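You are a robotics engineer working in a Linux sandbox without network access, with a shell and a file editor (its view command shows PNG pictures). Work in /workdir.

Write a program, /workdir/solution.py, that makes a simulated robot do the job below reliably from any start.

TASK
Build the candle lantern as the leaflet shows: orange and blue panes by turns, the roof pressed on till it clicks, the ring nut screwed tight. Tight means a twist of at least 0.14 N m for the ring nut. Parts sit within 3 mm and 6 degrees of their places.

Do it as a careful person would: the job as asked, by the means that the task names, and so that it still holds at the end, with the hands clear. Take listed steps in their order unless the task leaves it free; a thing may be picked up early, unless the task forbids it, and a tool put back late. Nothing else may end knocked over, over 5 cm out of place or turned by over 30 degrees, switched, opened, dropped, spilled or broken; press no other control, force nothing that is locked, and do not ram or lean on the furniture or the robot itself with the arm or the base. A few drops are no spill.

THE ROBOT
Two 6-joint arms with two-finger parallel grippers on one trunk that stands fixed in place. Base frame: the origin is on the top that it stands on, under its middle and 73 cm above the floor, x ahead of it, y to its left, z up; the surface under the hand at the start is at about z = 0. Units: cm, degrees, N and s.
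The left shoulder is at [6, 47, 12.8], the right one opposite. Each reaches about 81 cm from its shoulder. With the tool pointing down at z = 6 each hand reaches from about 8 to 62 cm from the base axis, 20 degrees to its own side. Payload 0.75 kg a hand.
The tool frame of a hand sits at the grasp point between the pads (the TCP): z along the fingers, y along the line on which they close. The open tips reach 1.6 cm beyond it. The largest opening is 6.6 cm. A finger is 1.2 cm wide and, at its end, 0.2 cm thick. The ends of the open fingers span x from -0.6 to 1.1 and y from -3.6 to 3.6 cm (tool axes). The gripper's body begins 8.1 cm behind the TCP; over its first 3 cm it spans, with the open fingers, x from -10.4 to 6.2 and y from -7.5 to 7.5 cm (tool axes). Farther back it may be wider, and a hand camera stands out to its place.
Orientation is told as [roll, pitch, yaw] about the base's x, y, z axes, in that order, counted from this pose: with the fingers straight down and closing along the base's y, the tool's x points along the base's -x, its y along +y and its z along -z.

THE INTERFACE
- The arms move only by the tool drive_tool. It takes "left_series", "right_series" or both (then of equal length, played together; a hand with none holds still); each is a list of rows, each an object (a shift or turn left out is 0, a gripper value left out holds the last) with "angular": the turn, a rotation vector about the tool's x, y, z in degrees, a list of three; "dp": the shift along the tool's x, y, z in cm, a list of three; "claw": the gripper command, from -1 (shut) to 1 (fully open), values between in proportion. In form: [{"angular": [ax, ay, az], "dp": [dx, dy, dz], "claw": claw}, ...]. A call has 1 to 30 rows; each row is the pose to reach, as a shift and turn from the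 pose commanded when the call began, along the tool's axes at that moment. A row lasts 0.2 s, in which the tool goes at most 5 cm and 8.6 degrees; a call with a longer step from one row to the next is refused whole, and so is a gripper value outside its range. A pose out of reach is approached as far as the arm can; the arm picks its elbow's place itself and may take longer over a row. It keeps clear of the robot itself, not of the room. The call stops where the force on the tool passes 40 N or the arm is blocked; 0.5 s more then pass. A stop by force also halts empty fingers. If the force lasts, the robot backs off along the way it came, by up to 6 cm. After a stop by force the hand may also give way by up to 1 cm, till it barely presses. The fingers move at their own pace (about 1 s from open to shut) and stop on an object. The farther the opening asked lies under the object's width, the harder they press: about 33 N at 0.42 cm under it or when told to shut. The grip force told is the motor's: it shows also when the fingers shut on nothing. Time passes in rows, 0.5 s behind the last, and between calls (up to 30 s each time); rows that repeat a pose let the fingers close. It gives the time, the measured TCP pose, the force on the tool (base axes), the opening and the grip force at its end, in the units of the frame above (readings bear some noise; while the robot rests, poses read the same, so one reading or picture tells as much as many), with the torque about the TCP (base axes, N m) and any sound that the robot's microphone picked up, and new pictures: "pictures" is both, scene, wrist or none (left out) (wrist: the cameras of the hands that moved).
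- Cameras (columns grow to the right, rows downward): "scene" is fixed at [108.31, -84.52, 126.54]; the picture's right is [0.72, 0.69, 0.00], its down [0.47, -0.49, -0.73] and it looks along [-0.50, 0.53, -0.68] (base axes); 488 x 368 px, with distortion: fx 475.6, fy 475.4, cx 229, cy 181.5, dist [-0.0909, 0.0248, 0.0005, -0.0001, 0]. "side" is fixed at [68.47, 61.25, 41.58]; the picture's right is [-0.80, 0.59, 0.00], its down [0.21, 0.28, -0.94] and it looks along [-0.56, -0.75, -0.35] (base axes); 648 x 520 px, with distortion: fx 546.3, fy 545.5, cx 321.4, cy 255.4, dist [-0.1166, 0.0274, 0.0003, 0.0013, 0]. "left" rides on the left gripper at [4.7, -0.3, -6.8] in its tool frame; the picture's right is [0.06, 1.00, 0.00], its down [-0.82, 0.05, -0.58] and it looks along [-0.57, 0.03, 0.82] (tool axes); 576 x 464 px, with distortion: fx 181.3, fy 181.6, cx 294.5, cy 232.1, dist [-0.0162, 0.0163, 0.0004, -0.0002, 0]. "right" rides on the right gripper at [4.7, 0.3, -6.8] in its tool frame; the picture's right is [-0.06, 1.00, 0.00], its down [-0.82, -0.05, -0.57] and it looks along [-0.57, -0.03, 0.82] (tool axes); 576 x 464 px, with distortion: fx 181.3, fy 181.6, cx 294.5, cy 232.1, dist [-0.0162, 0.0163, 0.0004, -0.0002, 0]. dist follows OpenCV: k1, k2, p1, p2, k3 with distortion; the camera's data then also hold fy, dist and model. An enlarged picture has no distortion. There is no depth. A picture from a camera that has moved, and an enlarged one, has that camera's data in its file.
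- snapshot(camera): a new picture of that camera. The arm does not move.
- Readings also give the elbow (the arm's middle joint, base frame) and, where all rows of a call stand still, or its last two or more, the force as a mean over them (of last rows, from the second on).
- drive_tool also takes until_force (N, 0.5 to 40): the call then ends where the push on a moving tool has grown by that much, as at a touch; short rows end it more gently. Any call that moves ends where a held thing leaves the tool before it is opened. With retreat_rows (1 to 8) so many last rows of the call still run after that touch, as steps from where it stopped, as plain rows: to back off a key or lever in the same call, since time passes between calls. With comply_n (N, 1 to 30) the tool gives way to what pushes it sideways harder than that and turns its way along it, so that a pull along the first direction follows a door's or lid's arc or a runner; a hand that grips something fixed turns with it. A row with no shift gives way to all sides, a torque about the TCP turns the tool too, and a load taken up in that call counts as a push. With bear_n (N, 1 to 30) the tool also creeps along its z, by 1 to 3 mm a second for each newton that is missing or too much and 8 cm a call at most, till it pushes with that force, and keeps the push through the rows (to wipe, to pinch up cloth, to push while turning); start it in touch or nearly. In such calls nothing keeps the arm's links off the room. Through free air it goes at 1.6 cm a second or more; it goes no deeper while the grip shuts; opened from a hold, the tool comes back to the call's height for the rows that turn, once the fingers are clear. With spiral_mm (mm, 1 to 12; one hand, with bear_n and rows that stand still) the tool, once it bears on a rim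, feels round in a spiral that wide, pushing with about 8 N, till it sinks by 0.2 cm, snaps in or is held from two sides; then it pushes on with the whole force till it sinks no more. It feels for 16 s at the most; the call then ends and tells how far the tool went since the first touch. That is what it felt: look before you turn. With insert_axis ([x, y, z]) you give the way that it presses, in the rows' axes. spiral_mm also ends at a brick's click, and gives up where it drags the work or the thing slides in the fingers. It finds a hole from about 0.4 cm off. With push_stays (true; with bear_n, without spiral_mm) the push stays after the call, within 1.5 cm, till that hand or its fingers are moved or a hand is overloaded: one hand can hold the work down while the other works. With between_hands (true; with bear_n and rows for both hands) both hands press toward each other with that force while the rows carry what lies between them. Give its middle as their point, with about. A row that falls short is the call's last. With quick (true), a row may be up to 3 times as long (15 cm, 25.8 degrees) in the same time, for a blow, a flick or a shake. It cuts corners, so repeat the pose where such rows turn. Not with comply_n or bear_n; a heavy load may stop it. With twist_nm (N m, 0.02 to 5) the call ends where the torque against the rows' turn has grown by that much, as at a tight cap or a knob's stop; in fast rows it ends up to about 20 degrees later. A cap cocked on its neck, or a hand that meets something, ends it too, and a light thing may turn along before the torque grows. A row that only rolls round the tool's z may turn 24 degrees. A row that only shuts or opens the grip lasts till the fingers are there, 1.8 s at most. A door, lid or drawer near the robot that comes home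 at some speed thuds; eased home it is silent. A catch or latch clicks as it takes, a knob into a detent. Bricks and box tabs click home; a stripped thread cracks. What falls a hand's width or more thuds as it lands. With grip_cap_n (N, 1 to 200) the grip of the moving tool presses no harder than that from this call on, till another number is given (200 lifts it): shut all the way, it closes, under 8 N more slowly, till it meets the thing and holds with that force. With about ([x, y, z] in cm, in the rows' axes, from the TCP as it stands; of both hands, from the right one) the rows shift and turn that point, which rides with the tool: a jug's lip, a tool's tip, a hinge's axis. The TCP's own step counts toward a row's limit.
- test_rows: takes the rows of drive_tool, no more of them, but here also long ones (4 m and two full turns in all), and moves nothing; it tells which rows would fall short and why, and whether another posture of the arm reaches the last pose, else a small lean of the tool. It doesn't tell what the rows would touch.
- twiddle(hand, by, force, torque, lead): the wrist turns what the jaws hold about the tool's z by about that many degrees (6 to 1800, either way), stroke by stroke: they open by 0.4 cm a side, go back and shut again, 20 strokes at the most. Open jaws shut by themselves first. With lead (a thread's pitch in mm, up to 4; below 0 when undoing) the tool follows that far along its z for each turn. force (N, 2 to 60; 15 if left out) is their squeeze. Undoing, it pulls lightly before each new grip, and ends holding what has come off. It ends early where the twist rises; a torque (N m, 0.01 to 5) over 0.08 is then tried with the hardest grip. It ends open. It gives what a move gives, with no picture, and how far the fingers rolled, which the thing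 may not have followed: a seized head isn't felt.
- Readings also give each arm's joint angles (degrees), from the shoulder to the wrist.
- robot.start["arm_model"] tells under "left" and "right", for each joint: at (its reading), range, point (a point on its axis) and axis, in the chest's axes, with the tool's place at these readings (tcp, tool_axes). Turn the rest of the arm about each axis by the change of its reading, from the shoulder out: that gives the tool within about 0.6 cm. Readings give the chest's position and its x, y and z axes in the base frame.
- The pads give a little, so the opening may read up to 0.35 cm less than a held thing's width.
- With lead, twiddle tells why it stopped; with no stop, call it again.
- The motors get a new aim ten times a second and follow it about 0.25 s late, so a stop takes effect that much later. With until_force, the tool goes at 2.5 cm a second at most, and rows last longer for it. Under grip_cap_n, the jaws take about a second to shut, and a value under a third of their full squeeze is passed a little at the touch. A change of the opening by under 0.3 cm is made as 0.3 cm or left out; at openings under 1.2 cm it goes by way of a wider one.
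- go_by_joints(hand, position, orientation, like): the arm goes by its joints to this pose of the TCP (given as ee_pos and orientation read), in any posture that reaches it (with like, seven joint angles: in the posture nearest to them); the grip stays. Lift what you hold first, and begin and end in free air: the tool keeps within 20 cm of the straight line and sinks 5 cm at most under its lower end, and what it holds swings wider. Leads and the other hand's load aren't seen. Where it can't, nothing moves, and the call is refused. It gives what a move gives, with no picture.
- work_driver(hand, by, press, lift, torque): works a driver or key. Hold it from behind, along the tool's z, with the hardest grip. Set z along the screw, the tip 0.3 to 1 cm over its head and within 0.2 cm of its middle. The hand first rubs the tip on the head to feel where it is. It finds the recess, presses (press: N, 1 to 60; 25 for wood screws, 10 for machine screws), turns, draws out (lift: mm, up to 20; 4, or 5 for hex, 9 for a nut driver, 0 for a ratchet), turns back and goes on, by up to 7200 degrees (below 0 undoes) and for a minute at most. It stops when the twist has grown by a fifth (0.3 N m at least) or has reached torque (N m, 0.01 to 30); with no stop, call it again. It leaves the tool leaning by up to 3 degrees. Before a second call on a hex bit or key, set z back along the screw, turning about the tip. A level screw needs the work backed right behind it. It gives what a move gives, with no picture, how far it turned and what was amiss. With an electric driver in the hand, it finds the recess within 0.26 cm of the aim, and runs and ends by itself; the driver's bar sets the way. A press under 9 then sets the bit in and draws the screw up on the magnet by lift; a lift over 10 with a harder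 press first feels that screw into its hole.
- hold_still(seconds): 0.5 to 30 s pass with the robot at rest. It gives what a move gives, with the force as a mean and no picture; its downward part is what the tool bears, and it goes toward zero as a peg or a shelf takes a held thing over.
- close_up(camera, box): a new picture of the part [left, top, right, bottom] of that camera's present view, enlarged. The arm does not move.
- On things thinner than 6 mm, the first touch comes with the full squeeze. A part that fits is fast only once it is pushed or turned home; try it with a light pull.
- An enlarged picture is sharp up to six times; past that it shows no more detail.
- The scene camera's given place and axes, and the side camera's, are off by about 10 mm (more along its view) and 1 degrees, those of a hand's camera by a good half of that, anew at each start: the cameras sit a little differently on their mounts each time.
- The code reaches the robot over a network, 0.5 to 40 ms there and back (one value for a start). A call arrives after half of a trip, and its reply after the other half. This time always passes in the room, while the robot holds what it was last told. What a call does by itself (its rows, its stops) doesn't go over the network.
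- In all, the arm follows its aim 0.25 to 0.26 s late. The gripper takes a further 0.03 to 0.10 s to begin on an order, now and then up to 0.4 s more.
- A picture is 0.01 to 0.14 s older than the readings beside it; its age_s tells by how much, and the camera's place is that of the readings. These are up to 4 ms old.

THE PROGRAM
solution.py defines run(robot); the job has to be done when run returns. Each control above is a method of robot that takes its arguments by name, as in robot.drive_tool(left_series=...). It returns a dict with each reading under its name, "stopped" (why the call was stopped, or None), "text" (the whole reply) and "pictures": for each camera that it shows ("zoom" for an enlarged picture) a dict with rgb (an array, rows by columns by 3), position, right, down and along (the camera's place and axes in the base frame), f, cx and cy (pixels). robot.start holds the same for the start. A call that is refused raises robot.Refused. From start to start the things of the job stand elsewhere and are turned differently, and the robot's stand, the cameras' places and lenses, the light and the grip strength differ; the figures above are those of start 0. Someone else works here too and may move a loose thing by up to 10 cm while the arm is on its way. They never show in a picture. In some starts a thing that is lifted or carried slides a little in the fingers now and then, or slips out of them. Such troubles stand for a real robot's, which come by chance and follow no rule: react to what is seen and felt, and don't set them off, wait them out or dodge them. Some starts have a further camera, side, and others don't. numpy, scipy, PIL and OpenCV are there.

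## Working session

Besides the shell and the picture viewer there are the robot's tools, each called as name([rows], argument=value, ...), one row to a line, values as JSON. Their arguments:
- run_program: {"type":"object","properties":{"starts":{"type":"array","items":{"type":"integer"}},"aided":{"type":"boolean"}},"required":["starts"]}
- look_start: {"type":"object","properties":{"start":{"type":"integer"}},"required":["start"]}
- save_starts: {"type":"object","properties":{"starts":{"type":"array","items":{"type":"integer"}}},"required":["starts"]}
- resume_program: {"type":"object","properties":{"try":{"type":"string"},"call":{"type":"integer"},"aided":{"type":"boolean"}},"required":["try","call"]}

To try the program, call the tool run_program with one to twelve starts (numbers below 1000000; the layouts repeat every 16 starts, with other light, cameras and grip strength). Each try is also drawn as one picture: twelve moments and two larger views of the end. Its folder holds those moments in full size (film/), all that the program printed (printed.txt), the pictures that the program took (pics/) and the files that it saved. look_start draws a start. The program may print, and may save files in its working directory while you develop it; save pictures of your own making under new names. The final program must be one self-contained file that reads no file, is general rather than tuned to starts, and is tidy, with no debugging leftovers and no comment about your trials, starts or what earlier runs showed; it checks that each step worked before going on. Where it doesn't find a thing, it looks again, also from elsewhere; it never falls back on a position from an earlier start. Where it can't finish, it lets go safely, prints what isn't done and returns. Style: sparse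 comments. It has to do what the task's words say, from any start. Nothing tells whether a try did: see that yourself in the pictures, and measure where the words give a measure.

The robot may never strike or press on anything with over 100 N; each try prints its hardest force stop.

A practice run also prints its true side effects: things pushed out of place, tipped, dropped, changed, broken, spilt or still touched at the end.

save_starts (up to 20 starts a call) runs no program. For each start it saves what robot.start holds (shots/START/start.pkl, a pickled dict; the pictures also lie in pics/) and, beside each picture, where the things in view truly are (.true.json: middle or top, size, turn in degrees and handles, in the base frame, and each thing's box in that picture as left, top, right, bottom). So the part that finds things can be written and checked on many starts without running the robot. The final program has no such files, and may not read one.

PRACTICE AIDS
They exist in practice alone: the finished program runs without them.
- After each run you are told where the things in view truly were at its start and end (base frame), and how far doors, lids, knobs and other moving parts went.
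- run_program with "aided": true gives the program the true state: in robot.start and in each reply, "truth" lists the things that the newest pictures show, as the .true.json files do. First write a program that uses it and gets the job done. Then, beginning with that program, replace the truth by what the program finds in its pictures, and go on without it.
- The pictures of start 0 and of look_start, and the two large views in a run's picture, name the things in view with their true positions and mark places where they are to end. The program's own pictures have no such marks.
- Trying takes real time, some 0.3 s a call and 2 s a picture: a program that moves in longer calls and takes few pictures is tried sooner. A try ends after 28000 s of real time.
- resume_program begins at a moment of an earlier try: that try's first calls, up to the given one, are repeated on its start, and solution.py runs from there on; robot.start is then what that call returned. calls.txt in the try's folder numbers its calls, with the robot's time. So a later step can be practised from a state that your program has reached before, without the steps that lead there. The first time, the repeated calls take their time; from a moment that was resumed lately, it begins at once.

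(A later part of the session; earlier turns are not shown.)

```bash
cd /workdir && cat src/i_handle.py
```

```text
# ---------------------------------------------------------------- handling

IN_HAND = (0.25, 0.08, 0.25, 1.2, 4.0, 1.2)
STEADY = (0.08, 0.03, 0.08, 0.5, 1.2, 0.4)
SLIPPED = (0.8, 0.1, 0.8, 1.5, 14.0, 2.0)
SEATED = (0.03, 0.03, 0.03, 0.3, 0.3, 0.3)
CLEAR_OF_FRAME = FRAME_TOP + 1.2

Hold = namedtuple('Hold', 'height width yaws lying_at lying_width')
ALL_ROUND = range(0, 360, 30)
HOLDS = {HOLDER: Hold(5.3, 2.88, ALL_ROUND, 0.9, 3.18), CANDLE: Hold(5.3, 2.2, ALL_ROUND, 1.3, 2.2),
         PANE: Hold(9.8, 0.3, (0, 180), 3.0, 5.9), ROOF: Hold(6.6, 3.76, ALL_ROUND, None, None),
         NUT: Hold(3.8, 0.49, (0, 180), 0.7, 2.68)}


def opening_for(width):
    return min(width + (1.8 if width < 1 else 2.2), OPEN)


def by_the_top(shape, base=0.0):
    """Grasps from above, in the part's axes, and the width between the fingers."""
    hold = HOLDS[shape]
    return [pose(Z * (base + hold.height), down(yaw)) for yaw in hold.yaws], hold.width


def by_the_side(part):
    """Grasps across a lying part, with the fingertips just over the table, and the width between the fingers."""
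    hold, grasps = HOLDS[part.shape], []
    point, yaw = apply(part.pose, Z * hold.lying_at), heading(part.pose[:3, 2])
    for flip, lean, roll in product((0, 180), (0, 15, -15, 30, -30), (0,) if part.shape is PANE else (0, 11, -11)):
        T = pose(point, down(yaw + flip) @ turn(Y, lean) @ turn(X, roll))
        lowest = apply(T, fingers(round(opening_for(hold.lying_width), 1)).points)[:, 2].min()
        grasps.append(inv(part.pose) @ T @ pose(Z * (0.3 - lowest) / T[2, 2]))
    return grasps, hold.lying_width


class Handler(Searcher):
    def gap(self, hand, path, ignore=(), opening=None):
        obstacles = self.obstacles(hand, (*ignore, hand.other))
        return min(self.clearance(hand, q, obstacles, opening, table=False) for q in path[::-2])

    def best_grasp(self, hand, thing, grasps, width, rise=6.5):
        """The grasp that has the most room, with its worth; after a setback, chance has a say."""
        options = [(-np.inf, None)]
        for grasp in grasps:
            T = thing.pose @ grasp
            path = hand.line(T @ pose(-Z * rise), T)
            gap = 0 if path is None else self.gap(hand, path, (thing, thing.parent), opening_for(width))
            if gap > 0.3:
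                awkward = abs(path[0, 5]) / 150 + angle_between(T[:3, 2], -Z) / 35 + 3 * (-0.7 < grasp[2, 2] < -0.1)
                options.append((min(gap, 2.5) - awkward + self.random.uniform() * min(self.setbacks, 2), grasp))
        return max(options, key=lambda option: option[0])

    def clasp(self, hand, thing, grasps, width, rise=6.5):
        """Shut the fingers on a thing, with a last look from just before it."""
        hand.grip(opening_for(width))
        grasp = self.best_grasp(hand, thing, grasps, width, rise)[1] if len(grasps) > 1 else grasps[0]
        q = None if grasp is None else hand.joints_for(thing.pose @ grasp @ pose(-Z * rise), bend=10.0)
        if q is None:
            raise Trouble(f'no room to grasp the {thing.name}')
        self.go(hand, q)
        if not self.sight(hand, thing, *((IN_HAND, SLIPPED) if thing is hand.other.held else (NUDGED, ROUGH))):
            raise Trouble(f'the {thing.name} is not to be seen') if thing is hand.other.held else Missing(thing)
        T = thing.pose @ grasp
        hand.slide(T @ pose(-Z * 2.8))
        hand.slide(T, 1.0)
        hand.settle(T, tolerance=(0.08, 0.08, 0.15, 1.2, 1.2, 1.5), tries=4)
        if thing.shape is PANE and thing.middle[2] < 1:
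            hand.press(lambda: False, 12)
        self.shut(hand, thing, width)

    def shut(self, hand, thing, width):
        hand.width = width
        hand.grip(0)
        if not hand.gripping:
            raise Trouble(f'the fingers missed the {thing.name}') if thing is hand.other.held else Missing(thing)

    def seize(self, hand, part, grasps, width):
        self.clasp(hand, part, grasps, width)
        held = inv(hand.pose) @ part.pose
        held[1, 3] -= apply(held, apply(inv(held), Z)[2] * Z)[1]
        part.put(hand, held, IN_HAND)
        hand.held, part.slot = part, None

    def let_go(self, hand, rise):
        hand.grip(min(hand.width + 0.7, OPEN))
        hand.rise(rise)

    def hand_over(self, giver):
        """Pass a part that was picked up lying to the other hand, which takes it by its top."""
        taker, part, options = giver.other, giver.held, []
        grasps, width = by_the_top(part.shape)
        self.sight(giver, part, IN_HAND, SLIPPED)
        if part.place.value[2, 2] < -0.17:
            self.set_down(giver)
            raise Missing(part)
        for _ in range(3000 // len(grasps)):
            x, y, z, azimuth, tilt, roll = self.random.uniform((16, -8, 20, -45, 15, 0), (36, 8, 34, 45, 75, 360))
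            T = pose((x, y, z), turn(toward(azimuth), -giver.sign * tilt) @ down(roll))
            q = giver.joints_for(T)
            for grasp in grasps if q is not None else ():
                path = [taker.joints_for(T @ part.place.value @ grasp @ pose(-Z * back)) for back in (6.5, 0)]
                if all(p is not None for p in path):
                    joints = np.array([q, *path])
                    options.append((np.abs(joints[:, 3]).max() + np.abs(joints[:, 5]).sum() / 10
                                    - joints[:, 4].min() - min(joints[:, 2].min(), 70) / 2, q, path, grasp))
        for _, q, path, grasp in sorted(options, key=lambda option: option[0])[:150]:
            if (self.clearance(giver, q, self.obstacles(giver, (taker,))) > 3
                    and self.gap(taker, path[::-1], (part,), OPEN) > 3
                    and self.clearance(taker, path[1], giver.body(q)[1:], opening_for(width)) > 1):
                break
        else:
            raise Trouble('no room to change hands')
        self.park(taker)
        self.go(giver, q)
        self.sight(giver, part, STEADY, SLIPPED)
        self.seize(taker, part, [grasp], width)
        giver.held = None
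        giver.grip(min(giver.opening + 1.5, OPEN))
        giver.slide(giver.pose @ pose(-Z * 7))

    def set_down(self, hand):
        """Put the held part on a free piece of the table, upright if it is held by its top."""
        part, obstacles = hand.held, self.obstacles(hand, [hand.other])
        held = part.place.value
        axis = DOWN @ held[:3, 2]
        R = align(axis, Z if axis[2] > 0.7 else axis * [1, 1, 0]) @ DOWN
        height = -apply(pose(R=R) @ held, part.shape.points)[:, 2].min()
        spots = [np.array([x, hand.sign * y, height]) for x in range(12, 36, 3) for y in range(0, 36, 3)]
        for spot, yaw in product(sorted(spots, key=lambda spot: norm(spot - (22, hand.sign * 18, 0))), (-45, -135)):
            T = pose(spot, turn(Z, hand.sign * yaw) @ R)
            path = hand.line(pose(Z * 5) @ T, T)
            if path is not None and all(self.clearance(hand, q, obstacles, table=False) > 4 for q in path[::2]):
                self.go(hand, path[0])
                hand.slide(pose(Z * 0.5) @ T, 1.0)
                hand.press(lambda: False, 14)
                part.put(None, part.pose, ROUGH)
                hand.held = None
                return self.let_go(hand, 6)
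        raise Trouble(f'no free place for the {part.name}')

    # ---- the frame has to stand within reach of the arm that works on it

    def bring(self, hand, points, anyway=False):
        """Drag the frame to where the hand reaches these points of it, away from the loose parts."""
        frame = self.frame
        here = frame.pose[:3, 3] * [1, 1, 0]

        def within(spot, bend):
            yaw = heading(spot - hand.arm.shoulder)
            return all(hand.joints_for(pose(point + spot - here, down(yaw)), bend) is not None
                       for point in apply(frame.pose, points))

        if within(here, 27) and norm(here) > 15 and not anyway:
            return
        loose = [t for t in self.things if t.found and t.parent is None and t is not frame]
        skin = np.vstack([FIXTURES.skin] + [apply(t.pose, t.bulk.skin) for t in loose])
        skin = apply(inv(frame.pose), skin[skin[:, 2] < FRAME_TOP] * [1, 1, 0] + 0.5 * Z)
        room = min(1.5, FRAME_BULK.distance(skin).min() - 0.1)

        def cost(spot):
            crowding = sum(max((12 if t.upright else 16) - norm(t.middle[:2] - spot[:2]), 0) for t in loose if t.colour)
            return 0.3 * norm(spot - here) + 0.2 * abs(spot[0] - 19) + crowding + 4 * (not within(spot, 35))

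        spots = [np.array([x, y, 0.0]) for x in range(12, 36) for y in range(-20, 21) if np.hypot(x, y) > 16]
        for spot in sorted((spot for spot in spots if within(spot, 29) and norm(spot - here) > 1), key=cost):
            shift = frame.pose[:3, :3].T @ (spot - here)
            if all(FRAME_BULK.distance(skin - shift * s).min() > room for s in np.linspace(1, 0, 12)):
                if self.drag(spot - here):
                    return
        raise Trouble('no free place for the frame')

    def drag(self, shift):
        frame, options = self.frame, []
        inside = [t for t in self.things if t.parent is frame]
        glazed = [round(heading(t.place.value[:3, 3]) / 60) % 6 for t in inside if t.shape is PANE]
        holds = [(spin(Z, 60 * side) @ pose((5.92, 0, RAIL_TOP + 0.6), down(yaw)), 0.5 if side in glazed else 0.2)
                 for side, yaw in product(range(6), (90, -90))]
        if frame.shape is LANTERN:
            grasps, width = by_the_top(ROOF, ROOF_SEAT)
            holds = [(grasp, width) for grasp in grasps]
        for hand, (grasp, width) in product([hand for hand in self.hands if hand.held is None], holds):
            T = frame.pose @ grasp
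            paths = [hand.line(a, b, 3.0) for a, b in ((pose(Z * 6.5) @ T, T), (T, pose(shift) @ T),
                                                       (pose(shift) @ T, pose(shift + Z * 4) @ T))]
            if all(path is not None for path in paths):
                path = np.vstack(paths)
                gap = self.gap(hand, path, (frame, *inside), opening_for(width))
                if gap > 1.0:
                    ease = min(path[:, 2].min(), 60) / 15 - np.abs(path[:, 5]).max() / 200 - 6 * width
                    options.append((min(gap, 3) + ease + self.random.uniform() * self.setbacks, hand, grasp, width))
        if not options:
            return False
        _, hand, grasp, width = max(options, key=lambda option: option[0])
        self.park(hand.other)
        self.clasp(hand, frame, [grasp], width)
        start = hand.pose
        hand.follow(hand.line(pose(Z * 0.15) @ start, pose(shift + Z * 0.15) @ start), 0.8)
        frame.put(None, pose((hand.pose - start)[:3, 3] * [1, 1, 0]) @ frame.pose, NUDGED)
        hand.grip(opening_for(width))
        hand.rise(4)
        if not self.sight(hand, frame, (0.6, 0.6, 0.02, 0.1, 0.1, 5)):
            raise Missing(frame)
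        return True

    def fetch(self, part, points):
        """Get the part into a hand that holds it by its top and reaches these points of the frame."""
        if part.parent not in self.hands:
            if not part.upright and HOLDS[part.shape].lying_at is None:
                raise Lost(f'the {part.name} has fallen over')
            grasps, width = by_the_top(part.shape) if part.upright else by_the_side(part)
            worth = {hand: self.best_grasp(hand, part, grasps, width)[0] for hand in self.hands}
            fitter = {hand: hand if part.upright else hand.other for hand in self.hands}
            hand = max(self.hands, key=lambda h: worth[h] + fitter[h].sign * np.clip(self.frame.pose[1, 3], -1, 1))
            if worth[hand] == -np.inf:
                hand = self.left if part.middle[1] > 0 else self.right
            self.bring(fitter[hand], points, worth[hand] == -np.inf)
            if norm(hand.other.pose[:3, 3] - part.middle) < 22:
                self.park(hand.other)
            self.seize(hand, part, grasps, width)
            hand.rise(11 if part.shape is PANE and part.upright else 5)
        if part.place.value[2, 2] > -0.7:
            self.hand_over(part.parent)
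        self.bring(part.parent, points)
        return part.parent

    # ---- fitting a held part

    def best_seat(self, hand, seats, rise, lowest, roll):
        """Of the held part's equal poses in the frame, the one that suits the hand best, with the way down to it."""
        options, ignore = [], [self.frame] + [t for t in self.things if t.parent is self.frame]
        for seat in seats:
            T = self.frame.pose @ seat @ inv(hand.held.place.value)
            path = hand.line(pose(Z * rise) @ T, pose(Z * lowest) @ T, 2.0)
            if path is not None:
                gap = self.gap(hand, path, ignore)
                if gap > 0.5:
                    options.append((min(gap, 3.0) - abs(path[0, 5] - roll) / 150, seat, path))
        if not options:
            raise Trouble(f'the {hand.side} arm has no room over the frame')
        return max(options, key=lambda option: option[0])[1:]

    def post_watcher(self, hand, part, T, path):
        """Put the idle hand where it sees the part at T, clear of the working hand's path and not where it has failed."""
        watcher, points, middle = hand.other, apply(T, part.shape.skin), apply(T, part.shape.middle)
        screens = hand.body(path[-1])[:2] + hand.body(path[0])[:2]
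        screens += [(t.shape, t.pose) for t in self.things if t.found and t is not part]
        obstacles = self.obstacles(watcher, (hand,)) + hand.body(path[0]) + hand.body(path[-1])
        corners = apply(self.frame.pose, self.frame.bulk.points)
        own = middle - hand.eye(path[0])[0][:3, 3]

        def worth(q):
            way = watcher.eye(q)[0][:3, 3] - middle
            across = 0.4 * norm(np.cross(way, own)) / norm(way) / norm(own)
            if part.shape in (PANE, NUT):
                across = min(abs(way @ T[:3, 1]) / norm(way), 0.7)
            return (across + self.in_sight(watcher, q, points, screens) + 0.5 * self.in_sight(watcher, q, corners, [])
                    - 0.004 * norm(way) - 0.01 * np.sqrt(norm(q - watcher.q))
                    - sum(np.exp(-norm(q - old) / 25) for old in self.spent))

        if watcher.opening < OPEN - 0.3:
            watcher.grip(OPEN)
        options = [self.vantage(watcher, middle, distance, watcher.sign * azimuth, elevation, (0, lean, 0))
                   for distance, azimuth, elevation, lean in self.random.uniform((22, -20, 14, -15), (42, 150, 48, 15), (200, 4))]
        options = [q for q in options + [watcher.q] if q is not None and watcher.first.inside(watcher.pixels(points, q), 10).all()]
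        for q in sorted(options, key=worth, reverse=True):
            way = self.clearance(watcher, q, obstacles) > 3 and self.route(watcher, q)
            if way:
                if q is not watcher.q:
                    watcher.follow(way)
                return
        raise Trouble('no place from which to watch')

    def measure(self, hand, *doubts):
        """See the held part and the frame from both hands; tells whether the watching hand saw both."""
        part = hand.held
        view = self.look_at(hand.other, part, self.frame)
        if not (self.observe(self.frame, view, NUDGED, ROUGH) and self.observe(part, view, *doubts)):
            return False
        view = self.look_at(hand, part, self.frame)
        self.observe(self.frame, view)
        self.observe(part, view)
        return True

    def off(self, part):
        """How far a part is from its seat, in the seat's axes."""
        return unscrew(inv(self.frame.pose @ part.seat) @ part.pose)

    def over_seat(self, part, height):
        """The hand's pose that holds the part that far over its seat."""
        return pose(Z * height) @ self.frame.pose @ part.seat @ inv(part.place.value)

    def aim(self, hand, height):
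        T = self.over_seat(hand.held, height)
        if norm(T[:3, 3] - hand.pose[:3, 3]) > 0.4 or norm(rotvec(T @ inv(hand.pose))) > 2:
            hand.slide(T, 1.0)

    def enter(self, part, seats, entry, lowest, roll=0, also=()):
        """Fetch a part and start it into its seat, which begins `entry` higher up. Gives the hand that holds it."""
        rise = max(CLEAR_OF_FRAME - seats[0][2, 3], entry + 1.2)
        hand = self.fetch(part, [apply(seat, Z * (rise + HOLDS[part.shape].height)) for seat in (seats[0], *also)])
        part.seat, path = self.best_seat(hand, seats, rise, lowest, roll)
        self.go(hand, path[0])
        for _ in range(4):
            self.post_watcher(hand, part, pose(Z * (entry + 0.6)) @ self.frame.pose @ part.seat, path)
            if self.measure(hand, IN_HAND, SLIPPED):
                if angle_between(part.place.value[:3, 2], -Z) > (30 if part.shape is PANE else 10):
                    self.set_down(hand)
                    raise Missing(part)
                if self.off(part)[2] > entry + 3:
                    self.aim(hand, rise)
                    self.aim(hand, entry + 0.9)
                    self.measure(hand, STEADY, SLIPPED)
                self.aim(hand, entry + 0.5)
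                hand.dip(self.over_seat(part, entry), part.place.value[:3, 3])
                self.measure(hand, STEADY, SLIPPED)
                if self.off(part)[2] < entry - 0.24 and norm(self.off(part)[:2]) < 0.45:
                    return hand
                hand.rise(1.3)
            self.spent.append(hand.other.q)
        raise Trouble(f'the {part.name} does not go in')
```

```bash
cd /workdir && cat src/f_hand.py
```

```text
# ---------------------------------------------------------------- one arm with its hand and camera

OPEN = 6.6
BASE_DOUBT = np.array([0.35, 0.35, 0.1, 0.04, 0.04, 0.04])
JOINT_DOUBT = np.array([1.2, 0.35, 0.35, 2.5, 2.0, 2.2])
MOUNT_DOUBT = np.array([0.55, 0.55, 1.2, 0.55, 0.55, 0.45])
WOBBLE = np.array([0.06, 0.06, 0.06, 0.14, 0.14, 0.14])
SHOULDER, ROLL = np.eye(6)[[1, 5]]
STOP_SCATTER = np.array([0.06, 0.22, 0.12, 0.12, 0.12, 0.15])


class Trouble(Exception):
    """A step did not go as meant."""


class Stopped(Trouble):
    """The robot ended a move early."""


class Missing(Trouble):
    def __init__(self, thing):
        super().__init__(f'the {thing.name} is not where it was')
        self.thing = thing


class Lost(Trouble):
    """A thing is nowhere to be seen."""


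class Hand:
    """Joint angles are those that the robot reads; poses are the calibrated ones."""

    def __init__(self, robot, side, belief):
        self.robot, self.side, self.sign = robot, side, 1 if side == 'left' else -1
        self.arm = Kinematics((6, 47 * self.sign, 12.8))
        self.base = Unknown(belief, np.eye(4), BASE_DOUBT)
        self.offsets = Unknown(belief, np.zeros(6), JOINT_DOUBT)
        self.mount = Unknown(belief, np.eye(4), MOUNT_DOUBT)
        self.wobble = Unknown(belief, np.eye(4), WOBBLE)
        self.held = self.other = self.q = None
        self.claw, self.width, self.heard = 1.0, 0.0, ''
        self.take(robot.start)
        self.aim, self.rest = self.q, self.arm.inverse(pose((31, 41 * self.sign, 26), down(-13 * self.sign)))
        self.first = View(robot.start['pictures'][side])
        self.lens, self.cast = inv(self.arm.forward(self.q)) @ self.first.read, table_colour(self.first)

    def take(self, reply):
        angles = Rotation.from_euler('xyz', reply[self.side + '_orientation'], degrees=True)
        T = pose(reply[self.side + '_ee_pos'], angles.as_matrix() @ DOWN)
        joints = np.array(reply[self.side + '_joint angles'])[[0, 1, 3, 4, 5, 6]]
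        joints = joints * [-self.sign, 1, 1, -self.sign, 1, -self.sign]
        q = self.arm.inverse(T)
        self.stand(q if q is not None and np.abs(q - joints).max() < 1 else joints)
        self.opening = reply[self.side + '_grip_width']
        self.force, self.torque = np.array(reply[self.side + '_wrist_force']), np.array(reply[self.side + '_torque'])

    def stand(self, q):
        """What calibration leaves unexplained fades as the arm leaves a posture."""
        if self.q is not None:
            keep = np.exp(-norm(q - self.q) / 25)
            self.wobble.value = screw(keep * unscrew(self.wobble.value))
            self.wobble.loosen(WOBBLE * np.sqrt(1 - keep ** 2), keep=keep)
        self.q = q

    def forget_calibration(self):
        for unknown, doubt in ((self.base, BASE_DOUBT), (self.offsets, JOINT_DOUBT), (self.mount, MOUNT_DOUBT)):
            unknown.loosen(doubt, keep=0.0)

    def pose_at(self, q):
        return self.base.value @ self.arm.forward(q + self.offsets.value) @ self.wobble.value

    @property
    def pose(self):
        return self.pose_at(self.q)

    def twists(self, q):
        _, points, axes = self.arm.chain(q + self.offsets.value)
        return np.c_[np.radians(np.cross(points, axes)), axes].T

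    def linearised(self, q=None):
        q = self.q if q is None else q
        T = self.pose_at(q)
        return T, self.base.jacobian(np.eye(6)) + self.offsets.jacobian(self.twists(q)) + self.wobble.jacobian(adjoint(T))

    def eye(self, q=None):
        T, J = self.linearised(q)
        T = T @ self.lens @ self.mount.value
        return T, J + self.mount.jacobian(adjoint(T))

    def joints_for(self, T, bend=16.0):
        """Joint angles for a pose, or None if it is too near a joint's end or a singular posture."""
        q = self.arm.inverse(inv(self.base.value) @ T @ inv(self.wobble.value))
        if q is None:
            return None
        q = q - self.offsets.value
        inside = (q > JOINT_RANGE[:, 0] + 4).all() and (q < JOINT_RANGE[:, 1] - 4).all()
        return q if inside and q[2] > UPPER_ARM_LEAN + bend and q[4] > 18 else None

    def line(self, start, end, step=1.0):
        """Joint angles along a straight move, or None."""
        d = unscrew(inv(start) @ end)
        shares = np.linspace(0, 1, 2 + int(max(norm(d[:3]), norm(d[3:]) / 5) / step))
        path = [self.joints_for(start @ screw(d * s), bend=10.0) for s in shares]
        if any(q is None for q in path) or np.abs(np.diff(path, axis=0)).max() > 40:
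            return None

    def body(self, q=None, opening=None):
        """Fingers, palm, forearm and upper arm as (solid, pose)."""
        q = self.q if q is None else q
        T, (_, points, axes) = self.pose_at(q), self.arm.chain(q + self.offsets.value)
        links = [(LINK, pose(end, np.c_[way, axes[2], np.cross(way, axes[2])]))
                 for end, way in ((points[3], axes[3]), (points[2], (points[2] - points[1]) / UPPER_ARM))]
        return [(fingers(round(self.opening if opening is None else opening, 1)), T), (PALM, T)] + links

    def command_for(self, q, way):
        """Soft joints sag and stick: the command that brings them to q when they move this way (-1, 0, 1)."""
        points = self.arm.chain(q)[1] - self.arm.shoulder
        load = 0.075 * norm(points[2, :2]) + 0.105 * norm(points[3, :2])
        sag = np.array([0, 0.35 + 0.176 * load, 0.265, 0, 0.06, 0])
        friction = np.array([0.13, 0.575 + 0.084 * load, 0.485, 0.18, 0.26, 0.24])
        return q - sag + friction * way

    def send(self, commands, **options):
        """Play joint commands as rows of tool poses."""
        commands = [np.asarray(q, float) for q in commands]
        while commands:
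            origin, rows, last = inv(self.arm.forward(self.aim)), [], self.aim
            while commands and len(rows) < 30:
                step = unscrew(inv(self.arm.forward(last)) @ self.arm.forward(commands[0]))
                if norm(step[:3]) > 4.8 or norm(step[3:]) > 8.0:
                    commands.insert(0, (last + commands[0]) / 2)
                    continue
                d = unscrew(origin @ self.arm.forward(commands[0]))
                if norm(d[3:]) > 150:
                    break
                rows.append({'dp': d[:3].tolist(), 'angular': d[3:].tolist(), 'claw': self.claw})
                last = commands.pop(0)
            self.call(self.robot.drive_tool, last, **{self.side + '_series': rows}, **options)

    def call(self, control, aim, **arguments):
        try:
            reply = control(**arguments)
        except self.robot.Refused as refusal:
            raise Trouble(f'the {self.side} arm refused: {refusal}') from None
        self.take(reply)
        self.heard += ''.join(line for line in reply['text'].splitlines() if line.startswith('heard'))
        self.aim = self.q if reply['stopped'] else aim
        if reply['stopped']:
            raise Stopped(f"the {self.side} arm {reply['stopped']}")

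    def synchronise(self):
        """Make the commanded pose known again. The hand must be in free air."""
        q = self.command_for(self.q, 0)
        T = self.arm.forward(q)
        angles = Rotation.from_matrix(T[:3, :3] @ DOWN).as_euler('xyz', degrees=True)
        self.call(self.robot.go_by_joints, q, hand=self.side, position=T[:3, 3].tolist(), orientation=angles.tolist())

    def follow(self, path, speed=3.5, **options):
        """Go along joint waypoints, easing in and out; speed is in cm a row."""
        path = np.vstack([self.q, path])
        path = np.vstack([np.linspace(a, b, 2 + int(np.abs(b - a).max() / 4))[:-1] for a, b in zip(path, path[1:])]
                         + [path[-1]])
        poses = [self.arm.forward(q) for q in path]
        steps = np.array([unscrew(inv(a) @ b) for a, b in zip(poses, poses[1:])])
        rows = np.max([norm(steps[:, :3], axis=1) / speed, norm(steps[:, 3:], axis=1) / 7.5,
                       np.abs(np.diff(path, axis=0)).max(1) / 10], axis=0)
        marks = np.r_[0, np.cumsum(rows + 1e-6)]
        count = int(marks[-1]) + 3
        pace = np.cumsum(np.minimum(np.minimum(np.arange(1, count + 1), np.arange(count, 0, -1)), 2.5))
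        commands, anchor, way = [], self.q, np.zeros(6)
        for mark in pace / pace[-1] * marks[-1]:
            q = np.array([np.interp(mark, marks, column) for column in path.T])
            moved = np.abs(q - anchor) > 0.08
            way, anchor = np.where(moved, np.sign(q - anchor), way), np.where(moved, q, anchor)
            commands.append(self.command_for(q, way))
        self.send(commands + commands[-1:], **options)

    def slide(self, T, speed=1.5, **options):
        path = self.line(self.pose, T)
        if path is None:
            raise Trouble(f'the {self.side} arm cannot reach')
        self.follow(path[1:], speed, **options)

    def settle(self, T, tip=(0, 0, 0), tolerance=(0.05, 0.05, 0.25, 0.8, 0.8, 0.8), tries=12, up=Z):
        """Nudge as few joints as will do, till the point `tip` of the hand is where the pose T puts it."""
        extra, scale = np.zeros((6, 2)), np.diag(tolerance)
        scale[:3, 2] = up * tolerance[2]
        for _ in range(tries):
            here = apply(self.pose, tip)
            error = np.linalg.solve(scale, np.r_[apply(T, tip) - here, rotvec(T @ inv(self.pose))])
            if norm(error) < 1.5:
                break
            J = np.linalg.solve(scale, adjoint(pose(-here)) @ self.twists(self.q))
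            best, step = np.inf, None
            for chosen in map(np.array, product((False, True), repeat=6)):
                if chosen.any():
                    trial = np.zeros(6)
                    A = J[:, chosen]
                    trial[chosen] = np.linalg.solve(A.T @ A + 0.05 * np.eye(chosen.sum()), A.T @ error)
                    trial = np.sign(trial) * np.maximum(np.abs(trial), 1.5 * STOP_SCATTER)
                    cost = norm(error - J @ trial) ** 2 + 0.5 * norm(A * STOP_SCATTER[chosen]) ** 2
                    if cost < best:
                        best, step = cost, trial
            before, way, side = self.q, np.sign(step), (step > 0).astype(int)
            self.send([self.command_for(before + step, way) + way * extra[range(6), side]] * 2)
            gone = (self.q - before) * way
            short = np.where(gone < 0.04, np.minimum(np.abs(step), STOP_SCATTER), 0.6 * (np.abs(step) - gone))
            extra[range(6), side] += np.where(way != 0, np.clip(short, -0.4, 0.4), 0)

    def rise(self, height):
        """Go straight up, as far of the way as the arm reaches."""
        for share in (1.0, 0.7, 0.4):
            path = self.line(self.pose, pose(Z * height * share) @ self.pose)
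            if path is not None:
                return self.follow(path[1:], 1.5)

    def dip(self, T, tip, before=0.45, beyond=0.65):
        """Line up over the pose T, then go down through it by the shoulder alone, so that the other joints stay put."""
        way = (adjoint(pose(-apply(T, tip))) @ self.twists(self.q))[:3, 1]
        self.settle(pose(before * way / way[2]) @ T, tip, up=way / way[2])
        start, goal = self.q, T[2, 3] - beyond
        step = SHOULDER * (goal - self.pose[2, 3]) / way[2]
        for extra in (0.0, 0.35, 0.7, 1.05):
            self.send([self.command_for(start + step * s, SHOULDER) + SHOULDER * extra for s in (0.5, 1, 1)])
            if self.pose[2, 3] < goal + 0.2 or self.force[2] > 10:
                break
        self.relax()

    def relax(self):
        self.send([self.command_for(self.q, 0)] * 2)

    def press(self, done, limit):
        """Bear down, little by little, till done() or up to a force. Tells whether it is done."""
        start, roll = self.pose, ROLL * (self.aim - self.q)
        depth = 0.3
        while depth < 6 and not done() and self.force[2] < limit:
            q = self.joints_for(pose(-Z * depth) @ start, bend=5.0)
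            if q is None:
                break
            self.send([self.command_for(q, SHOULDER) + roll] * 3)
            depth += 0.35 if self.force[2] < 28 else 0.15
        return done()

    def wind(self, roll):
        """Roll the wrist to this angle. Tells whether a growing twist stopped it."""
        angles = np.linspace(0, roll - self.aim[5], 2 + int(abs(roll - self.aim[5]) / 5))[1:]
        try:
            self.send(self.aim + np.outer(angles, ROLL), twist_nm=0.12)
        except Stopped:
            if norm(self.force) > 30:
                raise
            return True
        return False

    @property
    def twist(self):
        return -self.torque @ self.arm.forward(self.q)[:3, 2]

    def grip(self, opening):
        self.claw = float(np.clip(opening / 3.3 - 1, -1, 1))
        self.relax()
        for _ in range(4):
            before = self.opening
            self.send([self.aim] * 2)
            if abs(self.opening - before) < 0.03:
                break

    @property
    def gripping(self):
        """Whether the shut fingers have something of the expected width between them."""
        return max(self.width - 0.45, 0.05) < self.opening < self.width + 0.35

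    def pixels(self, points, q=None):
        """Where points lie in the camera's whole picture."""
        return self.first.project(apply(inv(self.eye(q)[0]), points))

    def look(self, points=None):
        """A picture, enlarged to show these points if any are given."""
        if points is None:
            return self.view(self.robot.snapshot(camera=self.side)['pictures'][self.side])
        size = np.array([self.first.width, self.first.height])
        pixels = np.clip(self.pixels(points), 0, size)
        half = size / 2 * np.clip(((np.ptp(pixels, axis=0) + 16) / size).max(), 1 / 6, 0.95)
        middle = np.clip((pixels.min(0) + pixels.max(0)) / 2, half, size - half)
        box = np.r_[middle - half, middle + half].round().astype(int).tolist()
        return self.view(self.robot.close_up(camera=self.side, box=box)['pictures']['zoom'])

    def view(self, picture):
        view = View(picture, self.cast)
        view.hand, view.q, view.opening, view.other = self, self.q, self.opening, self.other.body()
        return view
```

```bash
cd /workdir && cat src/g_scene.py src/h_search.py
```

```text
# ---------------------------------------------------------------- the bench: seeing things and moving among them

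NUDGED = (0.3, 0.3, 0.02, 0.1, 0.1, 2.5)
ROUGH = (1.5, 1.5, 0.03, 0.15, 0.15, 8.0)
STAR = np.vstack([np.eye(3), -np.eye(3)])
EDGE_BIAS, FIT_BIAS = 0.04, np.array([0.02, 0.02, 0.02, 0.1, 0.1, 0.1])


class Bench:
    def __init__(self, robot):
        self.belief = belief = Belief()
        self.hands = self.left, self.right = Hand(robot, 'left', belief), Hand(robot, 'right', belief)
        self.left.other, self.right.other = self.right, self.left
        self.things = [Thing(belief, kind) for kind in KINDS]
        self.frame, self.roof, self.holder, self.nut, self.candle = self.things
        self.panes, self.racks = {}, {}
        for colour in ('orange', 'blue'):
            self.panes[colour] = [Thing(belief, Kind(colour + ' pane', colour, PANE, PANE, PANE_RESTS)) for _ in range(3)]
            self.racks[colour] = Thing(belief, Kind('rack', None, RACK, RACK, []))
            self.things += [*self.panes[colour], self.racks[colour]]
            for k, pane in enumerate(self.panes[colour]):
                pane.slot = pose((0, PANE_PITCH * (k - 1), RACK_FLOOR))
        self.stand_in = Thing(belief, KINDS[0])
        self.random, self.setbacks, self.spent = np.random.default_rng(0), 0, []

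    # ---- seeing

    def screens(self, view, thing):
        """A test for points, in the camera's axes, that are hidden or have the thing's own colour behind them."""
        hand = view.hand
        solids = [(*part, 1) for part in hand.body(view.q, view.opening)[:1] + view.other + [(FIXTURES, np.eye(4))]]
        solids += [(t.shape, t.pose, 4 if t.colour == thing.colour else 1) for t in self.things if t.found and t is not thing]
        eye = hand.eye(view.q)[0]
        solids = [(solid, inv(T) @ eye, depth) for solid, T, depth in solids]

        def hidden(points):
            result = np.zeros(len(points), bool)
            for solid, T, depth in solids:
                rays, middle = points @ T[:3, :3].T, solid.middle - T[:3, 3]
                near = norm(np.cross(rays, middle), axis=1) < solid.radius * norm(rays, axis=1)
                if near.any():
                    result[near] |= solid.hides(T[:3, 3], apply(T, depth * points[near]))
            return result
        return hidden

    def match(self, thing, view):
        """Fit the thing's outline in a view. Gives the fit, its surprise and the arguments for the update."""
        T, spread, H = self.belief.predict(view.hand.eye(view.q), thing.linearised())
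        shape, hidden = thing.shape, self.screens(view, thing)
        middle, about = apply(T, shape.middle), adjoint(pose(shape.middle))
        depth = np.r_[middle @ T[:3, :3], 0, 0, 0] * EDGE_BIAS / shape.radius
        spread = spread + about @ (np.diag(FIT_BIAS ** 2) + np.outer(depth, depth)) @ about.T
        centred = np.linalg.solve(about, np.linalg.solve(about, spread).T)
        sideways = np.cross(middle @ T[:3, :3] / norm(middle), np.eye(3))
        scale = view.f / max(middle[2], 3.0)
        turning = np.radians(np.sqrt(np.trace(centred[3:, 3:]))) * shape.radius * scale
        reach = 2.2 * np.hypot(np.sqrt(np.trace(sideways @ centred[:3, :3] @ sideways.T)) * scale, turning)
        fit = fit_outline(view, shape, T, thing.colour, hidden, T, spread, min(reach, 45))
        if fit.share < 0.85 and reach > 25:
            start = overlap_shift(view, shape, T, view.colour(thing.colour), 1.5 * reach)[0]
            other = fit_outline(view, shape, start, thing.colour, hidden, T, spread, np.clip(turning, 15, 35))
            fit = other if other.share > fit.share + 0.03 else fit
        shift = unscrew(inv(T) @ fit.pose)
        return fit, np.sqrt(shift @ np.linalg.solve(spread, shift)), (H, spread, shift, fit.information)

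    def observe(self, thing, view, *doubts):
        """Correct the belief by a view, allowing for each of the doubts in turn till the outline fits."""
        for doubt in doubts or [np.zeros(6)]:
            before = self.belief.covariance.copy()
            thing.doubt(doubt)
            fit, surprise, update = self.match(thing, view)
            if fit.share > 0.68 and surprise < 6:
                self.belief.update(*update)
                return True
            self.belief.covariance = before
        return False

    def shows(self, view, thing, points, colour):
        """How much of a colour the picture has at each of these points of a thing that can be seen."""
        points = apply(inv(view.hand.eye(view.q)[0]) @ thing.pose, points)
        pixels = view.project(points)
        return sample(view.colour(colour), pixels[None])[0][view.inside(pixels) & ~self.screens(view, thing)(points)]

    def in_sight(self, hand, q, points, solids):
        """The share of the points that the camera would see from a posture."""
        eye = hand.eye(q)[0][:3, 3]
        solids = solids + hand.body(q, OPEN)[:1] + [(FIXTURES, np.eye(4))]
        hidden = np.any([solid.hides(apply(inv(T), eye), apply(inv(T), points)) for solid, T in solids], axis=0)
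        return np.mean(hand.first.inside(hand.pixels(points, q), 10) & ~hidden)

    def sight(self, hand, thing, *doubts):
        return self.observe(thing, self.look_at(hand, thing, margin=1.5), *doubts)

    def look_at(self, hand, *things, margin=0.8):
        points = np.vstack([apply(t.pose, t.bulk.points) for t in things])
        return hand.look((points[:, None] + margin * STAR).reshape(-1, 3))

    # ---- moving

    @property
    def floor(self):
        """The hands stay above any thing whose place is not known."""
        return max([0] + [t.bulk.points[:, 2].max() + 1 for t in self.things if not t.found and t.colour])

    def obstacles(self, hand, ignore=()):
        other = hand.other
        solids = [(FIXTURES, np.eye(4)), (LEAFLET, np.eye(4))] + (other.body() if other not in ignore else [])
        return solids + [(t.bulk, t.pose) for t in self.things if t.found and t is not hand.held and t not in ignore]

    def clearance(self, hand, q, obstacles, opening=None, table=True, enough=6.0):
        parts = hand.body(q, opening)[:3]
        if hand.held:
            parts.append((hand.held.bulk, parts[0][1] @ hand.held.place.value))
        least = enough
        for part, T in parts:
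            points, middle = apply(T, part.skin), apply(T, part.middle)
            if table or part is PALM:
                least = min(least, points[:, 2].min() - (self.floor if table else 0))
            for solid, S in obstacles:
                centre = apply(S, solid.middle)
                if norm(centre - middle) < solid.radius + part.radius + least:
                    near = points[norm(points - centre, axis=1) < solid.radius + max(least, 0)]
                    if len(near):
                        least = min(least, solid.distance(apply(inv(S), near)).min())
        return least

    def route(self, hand, goal, margin=2.5):
        """Joint waypoints to the goal that keep clear of everything known, or None."""
        obstacles = self.obstacles(hand)
        ends = [(q, self.clearance(hand, q, obstacles)) for q in (hand.q, goal)]
        lever = np.array([0.8, 0.8, 0.6, 0.35, 0.35, 0.18])

        @lru_cache(maxsize=None)
        def free(a, b):
            a, b, share = np.array(a), np.array(b), 0.0
            while share <= 1:
                q = a + (b - a) * share
                need = min([margin] + [gap - 0.25 + 0.2 * norm((q - end) * lever) for end, gap in ends])
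                gap = self.clearance(hand, q, obstacles)
                if gap < need:
                    return False
                share += max(gap - need, 0.7) / max(norm((b - a) * lever), 1e-3)
            return True

        def raised(q):
            T = hand.pose_at(q)
            inward = toward(q[0] + 180)
            options = [q] + [hand.joints_for(pose(Z * up + inward * back) @ T)
                             for up, back in ((4, 0), (8, 0), (11, 1), (9, 5), (15, 0), (15, 7), (21, 4), (21, 12))]
            return [q for q in options if q is not None]

        detours = [None] + [np.r_[hand.rest[0] - hand.sign * swing, hand.rest[1:5], (hand.q[5] + goal[5]) / 2]
                            for swing in (0, 25, 50)]
        paths = [[hand.q, a] + ([] if via is None else [via]) + [b, goal]
                 for a in raised(hand.q) for via in detours for b in raised(goal)]
        paths.sort(key=lambda path: norm(np.diff(path, axis=0) * lever, axis=1).sum())
        return next((path[1:] for path in paths if all(free(tuple(a), tuple(b)) for a, b in zip(path, path[1:]))), None)

    def go(self, hand, goal):
        other = hand.other
        crowded = other.held is None and self.clearance(hand, goal, other.body(), table=False) < 3
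        path = None if crowded else self.route(hand, goal)
        if path is None:
            away = norm(other.q - other.rest) > 10 and self.route(other, other.rest)
            if away:
                other.follow(away)
            path = self.route(hand, goal) or self.route(hand, goal, margin=1.2)
        if path is None:
            raise Trouble(f'no free way for the {hand.side} arm')
        hand.follow(path)

    def park(self, hand):
        if norm(hand.q - hand.rest) > 10:
            self.go(hand, hand.rest)

    def vantage(self, hand, point, distance, azimuth, elevation, lean=(0, 0, 0)):
        """Joint angles that put the camera there, with the point in the free part of its picture."""
        eye = point + distance * (np.cos(np.radians(elevation)) * toward(azimuth) + np.sin(np.radians(elevation)) * Z)
        bearing = 90 - elevation
        R = down(azimuth + 180) @ turn(Y, np.clip(bearing, 35, 58) - bearing) @ turn(lean, 1)
        return hand.joints_for(pose(eye - R @ hand.lens[:3, 3], R))


# ---------------------------------------------------------------- finding things, and calibrating on the frame

WORK_AREA = np.array([(-13, -52), (43, 52)])
LOOKOUTS = [(22, -4), (20, -28), (5, -16), (4, 18), (22, 24), (24, 6), (0, -30), (32, -16), (2, 32), (32, 16), (12, 0)]


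class Searcher(Bench):
    def blobs(self, view, thing):
        """Places on the table where the picture has an unexplained patch of the thing's colour and about its size."""
        eye = view.hand.eye(view.q)[0]
        patches = view.colour(thing.colour) > 0.5
        if thing.colour == 'brass':
            patches &= view.colour('orange') < 0.5
        known = [(FIXTURES, np.eye(4)), (LEAFLET, np.eye(4))]
        known += [(t.shape, t.pose) for t in self.things if t.found and t.parent is not thing]
        for solid, T in known + view.hand.body(view.q, view.opening)[:1]:
            patches &= cv2.dilate(solid.mask(view, inv(eye) @ T), np.ones((5, 5))) == 0
        patches = cv2.morphologyEx(patches.astype(np.uint8), cv2.MORPH_CLOSE, np.ones((3, 3)))
        _, _, stats, centres = cv2.connectedComponentsWithStats(patches)
        places, rest = [], thing.rests[-1] if thing is self.nut else thing.rests[0]
        for area, centre in zip(stats[1:, cv2.CC_STAT_AREA], centres[1:]):
            ray = eye[:3, :3] @ view.rays(centre)
            spot = eye[:3, 3] + ray * (apply(rest, thing.shape.middle)[2] - eye[2, 3]) / min(ray[2], -1e-3)
            if area >= 12 and ray[2] < -0.55 * norm(ray) and ((spot[:2] > WORK_AREA[0]) & (spot[:2] < WORK_AREA[1])).all():
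                sizes = [thing.shape.mask(view, inv(eye) @ flat(*spot[:2], yaw) @ rest).sum() for yaw in (0, 60, 120)]
                ratio = area / max(np.mean(sizes), 1)
                if 0.17 < ratio < 3:
                    places.append((abs(np.log(ratio)), spot))
        return [spot for _, spot in sorted(places, key=lambda place: place[0])[:3]]

    def recognise(self, view, thing, spot):
        """Try the ways in which the thing can rest near a spot. Gives the best as (worth, pose)."""
        eye, shape = view.hand.eye(view.q)[0], thing.shape
        image, guesses = view.colour(thing.colour), []
        reach = view.f * (1 + 0.5 * shape.radius) / norm(spot - eye[:3, 3])

        def grounded(rest, point):
            middle, ray = apply(rest, shape.middle), point - eye[:3, 3]
            return pose((eye[:3, 3] + ray * (middle[2] - eye[2, 3]) / ray[2] - middle)) @ rest

        for rest in thing.rests:
            T, gain = overlap_shift(view, shape, inv(eye) @ grounded(rest, spot), image, reach)
            guesses.append((gain + 1e9 * (len(thing.rests) > 1 and rest[2, 2] > 0.8 and shape in (CANDLE, HOLDER)),
                            grounded(rest, apply(eye @ T, shape.middle))))
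        guesses = [T for _, T in sorted(guesses, key=lambda guess: -guess[0])[:4]]
        if shape is CANDLE:
            guesses.append(grounded(pose(Z * 2.5), spot) @ pose(-Z * 2.5))
        best = 0.0, None
        for T in guesses:
            thing.put(None, T, ROUGH)
            fit, surprise, _ = self.match(thing, view)
            whole = view.inside(view.project(apply(fit.pose, shape.skin))).mean()
            worth = fit.share * whole * min(1.0, self.filled(view, thing, fit.pose) / 0.6) * (surprise < 5 and fit.count > 25)
            best = max(best, (worth, grounded(T, apply(eye @ fit.pose, shape.middle)), fit.pose), key=lambda b: b[0])
        thing.found = False
        if best[1] is None:
            return best
        worth, T, seen = best
        flattest = X if T[2, 2] > 0.8 else Z
        yaw = heading((eye @ seen)[:3, :3] @ flattest) - heading(T[:3, :3] @ flattest)
        about = pose(apply(T, shape.middle))
        return worth, about @ spin(Z, yaw) @ inv(about) @ T

    def filled(self, view, thing, T):
        """How much of the thing's outline has its colour. Of a standing candle only the top is sure to be white."""
        shape = CANDLE_END if thing.shape is CANDLE and thing.upright else thing.shape
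        pixels = np.argwhere(shape.mask(view, T))[::7, ::-1]
        if len(pixels):
            pixels = pixels[~self.screens(view, thing)(view.rays(pixels) * apply(T, shape.middle)[2])]
        return view.colour(thing.colour)[pixels[:, 1], pixels[:, 0]].mean() if len(pixels) else 0.0

    def racked(self, pane):
        """The missing panes that were last in the same rack, and a stand-in for what shows of them."""
        group = [p for p in self.panes[pane.colour] if p.slot is not None and not p.found]
        thing = self.stand_in
        thing.name, thing.colour = pane.name + 's', pane.colour
        thing.shape = thing.bulk = Solid([np.maximum(apply(p.slot, PANE.points), (-9, -9, RACK_TOP)) for p in group])
        thing.rests = standing(heading(self.racks[pane.colour].pose[:3, 0]) + np.arange(-90, 90, 10))
        return group, thing

    def look_over(self, spot, size, spent=(), ignore=None):
        """Take a hand to where it looks down on all that lies this near a spot. Gives that hand, or None."""
        points = np.vstack([spot, spot + size * STAR[[0, 1, 3, 4]], spot + size / 2 * STAR[:5]])
        screens = [(t.bulk, t.pose) for t in self.things if t.found and ignore not in (t, t.parent or t)]
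        for hand in sorted(self.hands, key=lambda h: (h.held is not None, -h.sign * spot[1])):
            options = [self.vantage(hand, spot, *self.random.uniform((17 + size, 0, 45), (28 + size, 360, 80))) for _ in range(80)]
            options = [(self.in_sight(hand, q, points, screens) - abs(q[3]) / 300 - norm(q - hand.q) / 2000
                        - sum(np.exp(-norm(q - old) / 40) for old in spent), q) for q in options if q is not None]
            obstacles = self.obstacles(hand, [hand.other])
            for _, q in sorted(options, key=lambda option: -option[0]):
                if self.clearance(hand, q, obstacles) > 3.5:
                    if norm(hand.other.pose[:2, 3] - spot[:2]) < 25 or self.clearance(hand, q, hand.other.body()) < 4:
                        self.park(hand.other)
                    if hand.held is None and hand.opening < OPEN - 0.3:
                        hand.grip(OPEN)
                    self.go(hand, q)
                    return hand
        return None

    def examine(self, thing, spot):
        """Look closely at a spot till the thing is made out there beyond doubt, or alike from two sides."""
        last, spent, size = None, [], 1.3 * thing.shape.radius + 1.5
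        for _ in range(3):
            hand = self.look_over(spot, thing.shape.radius, spent)
            if hand is None:
                break
            view = hand.look(spot + size * STAR)
            worth, T = self.recognise(view, thing, spot)
            if worth < 0.5:
                break
            spot = apply(T, thing.shape.middle)
            if worth > 0.9 or worth > 0.7 and last is not None and norm(spot - last) < 0.3 * thing.shape.radius:
                thing.put(None, T, ROUGH)
                thing.found = self.observe(thing, view)
                if thing.found:
                    break
            last = spot if worth > 0.7 else None
            spent.append(hand.q)
        return thing.found

    def find(self, *wanted, near=()):
        """Look from one place after another till the things are found."""
        spots, views = iter([*near, *LOOKOUTS, *LOOKOUTS]), []
        for thing in wanted:
            if thing.found:
                continue
            group, sought = self.racked(thing) if thing.slot is not None else ([], thing)
            fresh, tried = list(views), []
            while not sought.found:
                if not fresh:
                    spot = next(spots, None)
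                    if spot is None:
                        raise Lost(f'the {thing.name} is not to be found')
                    hand = self.look_over(np.r_[spot[:2], 3.0], 9.0)
                    fresh = [hand.look()] if hand else []
                    views += fresh
                    continue
                for lead in self.blobs(fresh.pop(), sought):
                    if sum(norm(lead - old) < 3 for old in tried) < 1 + (len(views) > len(LOOKOUTS)):
                        tried.append(lead)
                        if self.examine(sought, lead):
                            break
            for pane in group:
                pane.put(None, sought.pose @ pane.slot, NUDGED)
                self.racks[pane.colour].put(None, sought.pose, NUDGED)
            self.stand_in.found = False

    def find_again(self, thing):
        """Search for a thing that is not where it was thought to be, beginning there."""
        spot, yaw, thing.found = thing.middle, heading(thing.pose[:3, 0]), False
        if thing.slot is not None:
            for lost in [self.racks[thing.colour]] + [p for p in self.panes[thing.colour] if p.slot is not None]:
                lost.found = False
        self.find(thing, near=[spot] + [spot + 8 * toward(angle) for angle in (0, 120, 240)])
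        if thing is self.frame:
            thing.put(None, thing.pose @ spin(Z, 60 * round((yaw - heading(thing.pose[:3, 0])) / 60)), NUDGED)

    def locate(self, thing):
        """Make sure of where a thing is, searching for it if it has gone."""
        hand = thing.found and self.look_over(thing.middle, thing.shape.radius, ignore=thing)
        if not (hand and self.sight(hand, thing, NUDGED, ROUGH)):
            self.find_again(thing)

    def calibrate(self, count=7):
        """Look at the frame from many sides to learn the joints' offsets and the cameras' mounts."""
        frame, views, places = self.frame, [], []
        for hand in self.hands[::-1]:
            self.park(hand.other)
            good = misses = 0
            for _ in range(3 * count):
                self.go(hand, self.most_telling(hand))
                view = self.look_at(hand, frame, margin=1.5 if good else 4)
                if self.observe(frame, view):
                    views.append((view, len(places)))
                    good, misses = good + 1, 0
                elif misses:
                    places.append(frame.pose)
                    self.find_again(frame)
                    misses = 0
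                else:
                    misses = 1
                if good == count:
                    break
            else:
                raise Trouble(f'the {hand.side} camera does not make out the frame')
        places.append(frame.pose)
        postures = [hand.q for hand in self.hands]
        for hand in self.hands:
            hand.forget_calibration()
        for k, place in enumerate(places):
            frame.put(None, flat(*place[:2, 3], heading(place[:3, 0])), ROUGH)
            for view in (view for view, at in views if at == k):
                view.hand.stand(view.q)
                self.observe(frame, view)
        for hand, q in zip(self.hands, postures):
            hand.stand(q)

    def most_telling(self, hand):
        corners, obstacles, options = apply(self.frame.pose, FRAME_BULK.points), self.obstacles(hand), []
        for _ in range(300):
            q = self.vantage(hand, self.frame.middle, self.random.uniform(20, 34), self.random.uniform(0, 360),
                             self.random.uniform(35, 75), self.random.uniform(-1, 1, 3) * [15, 15, 35])
            if q is not None and abs(q[3]) < 45 and hand.first.inside(hand.pixels(corners, q), 25).all():
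                spread = self.belief.predict(hand.eye(q), self.frame.linearised())[1]
                gain = np.linalg.slogdet(spread + np.diag(WOBBLE ** 2))[1]
                options.append((gain - 0.004 * norm(q - hand.q), q))
        for _, q in sorted(options, key=lambda option: -option[0]):
            if self.clearance(hand, q, obstacles) > 3.5:
                return q
        raise Trouble(f'the {hand.side} camera cannot get near the frame')
```

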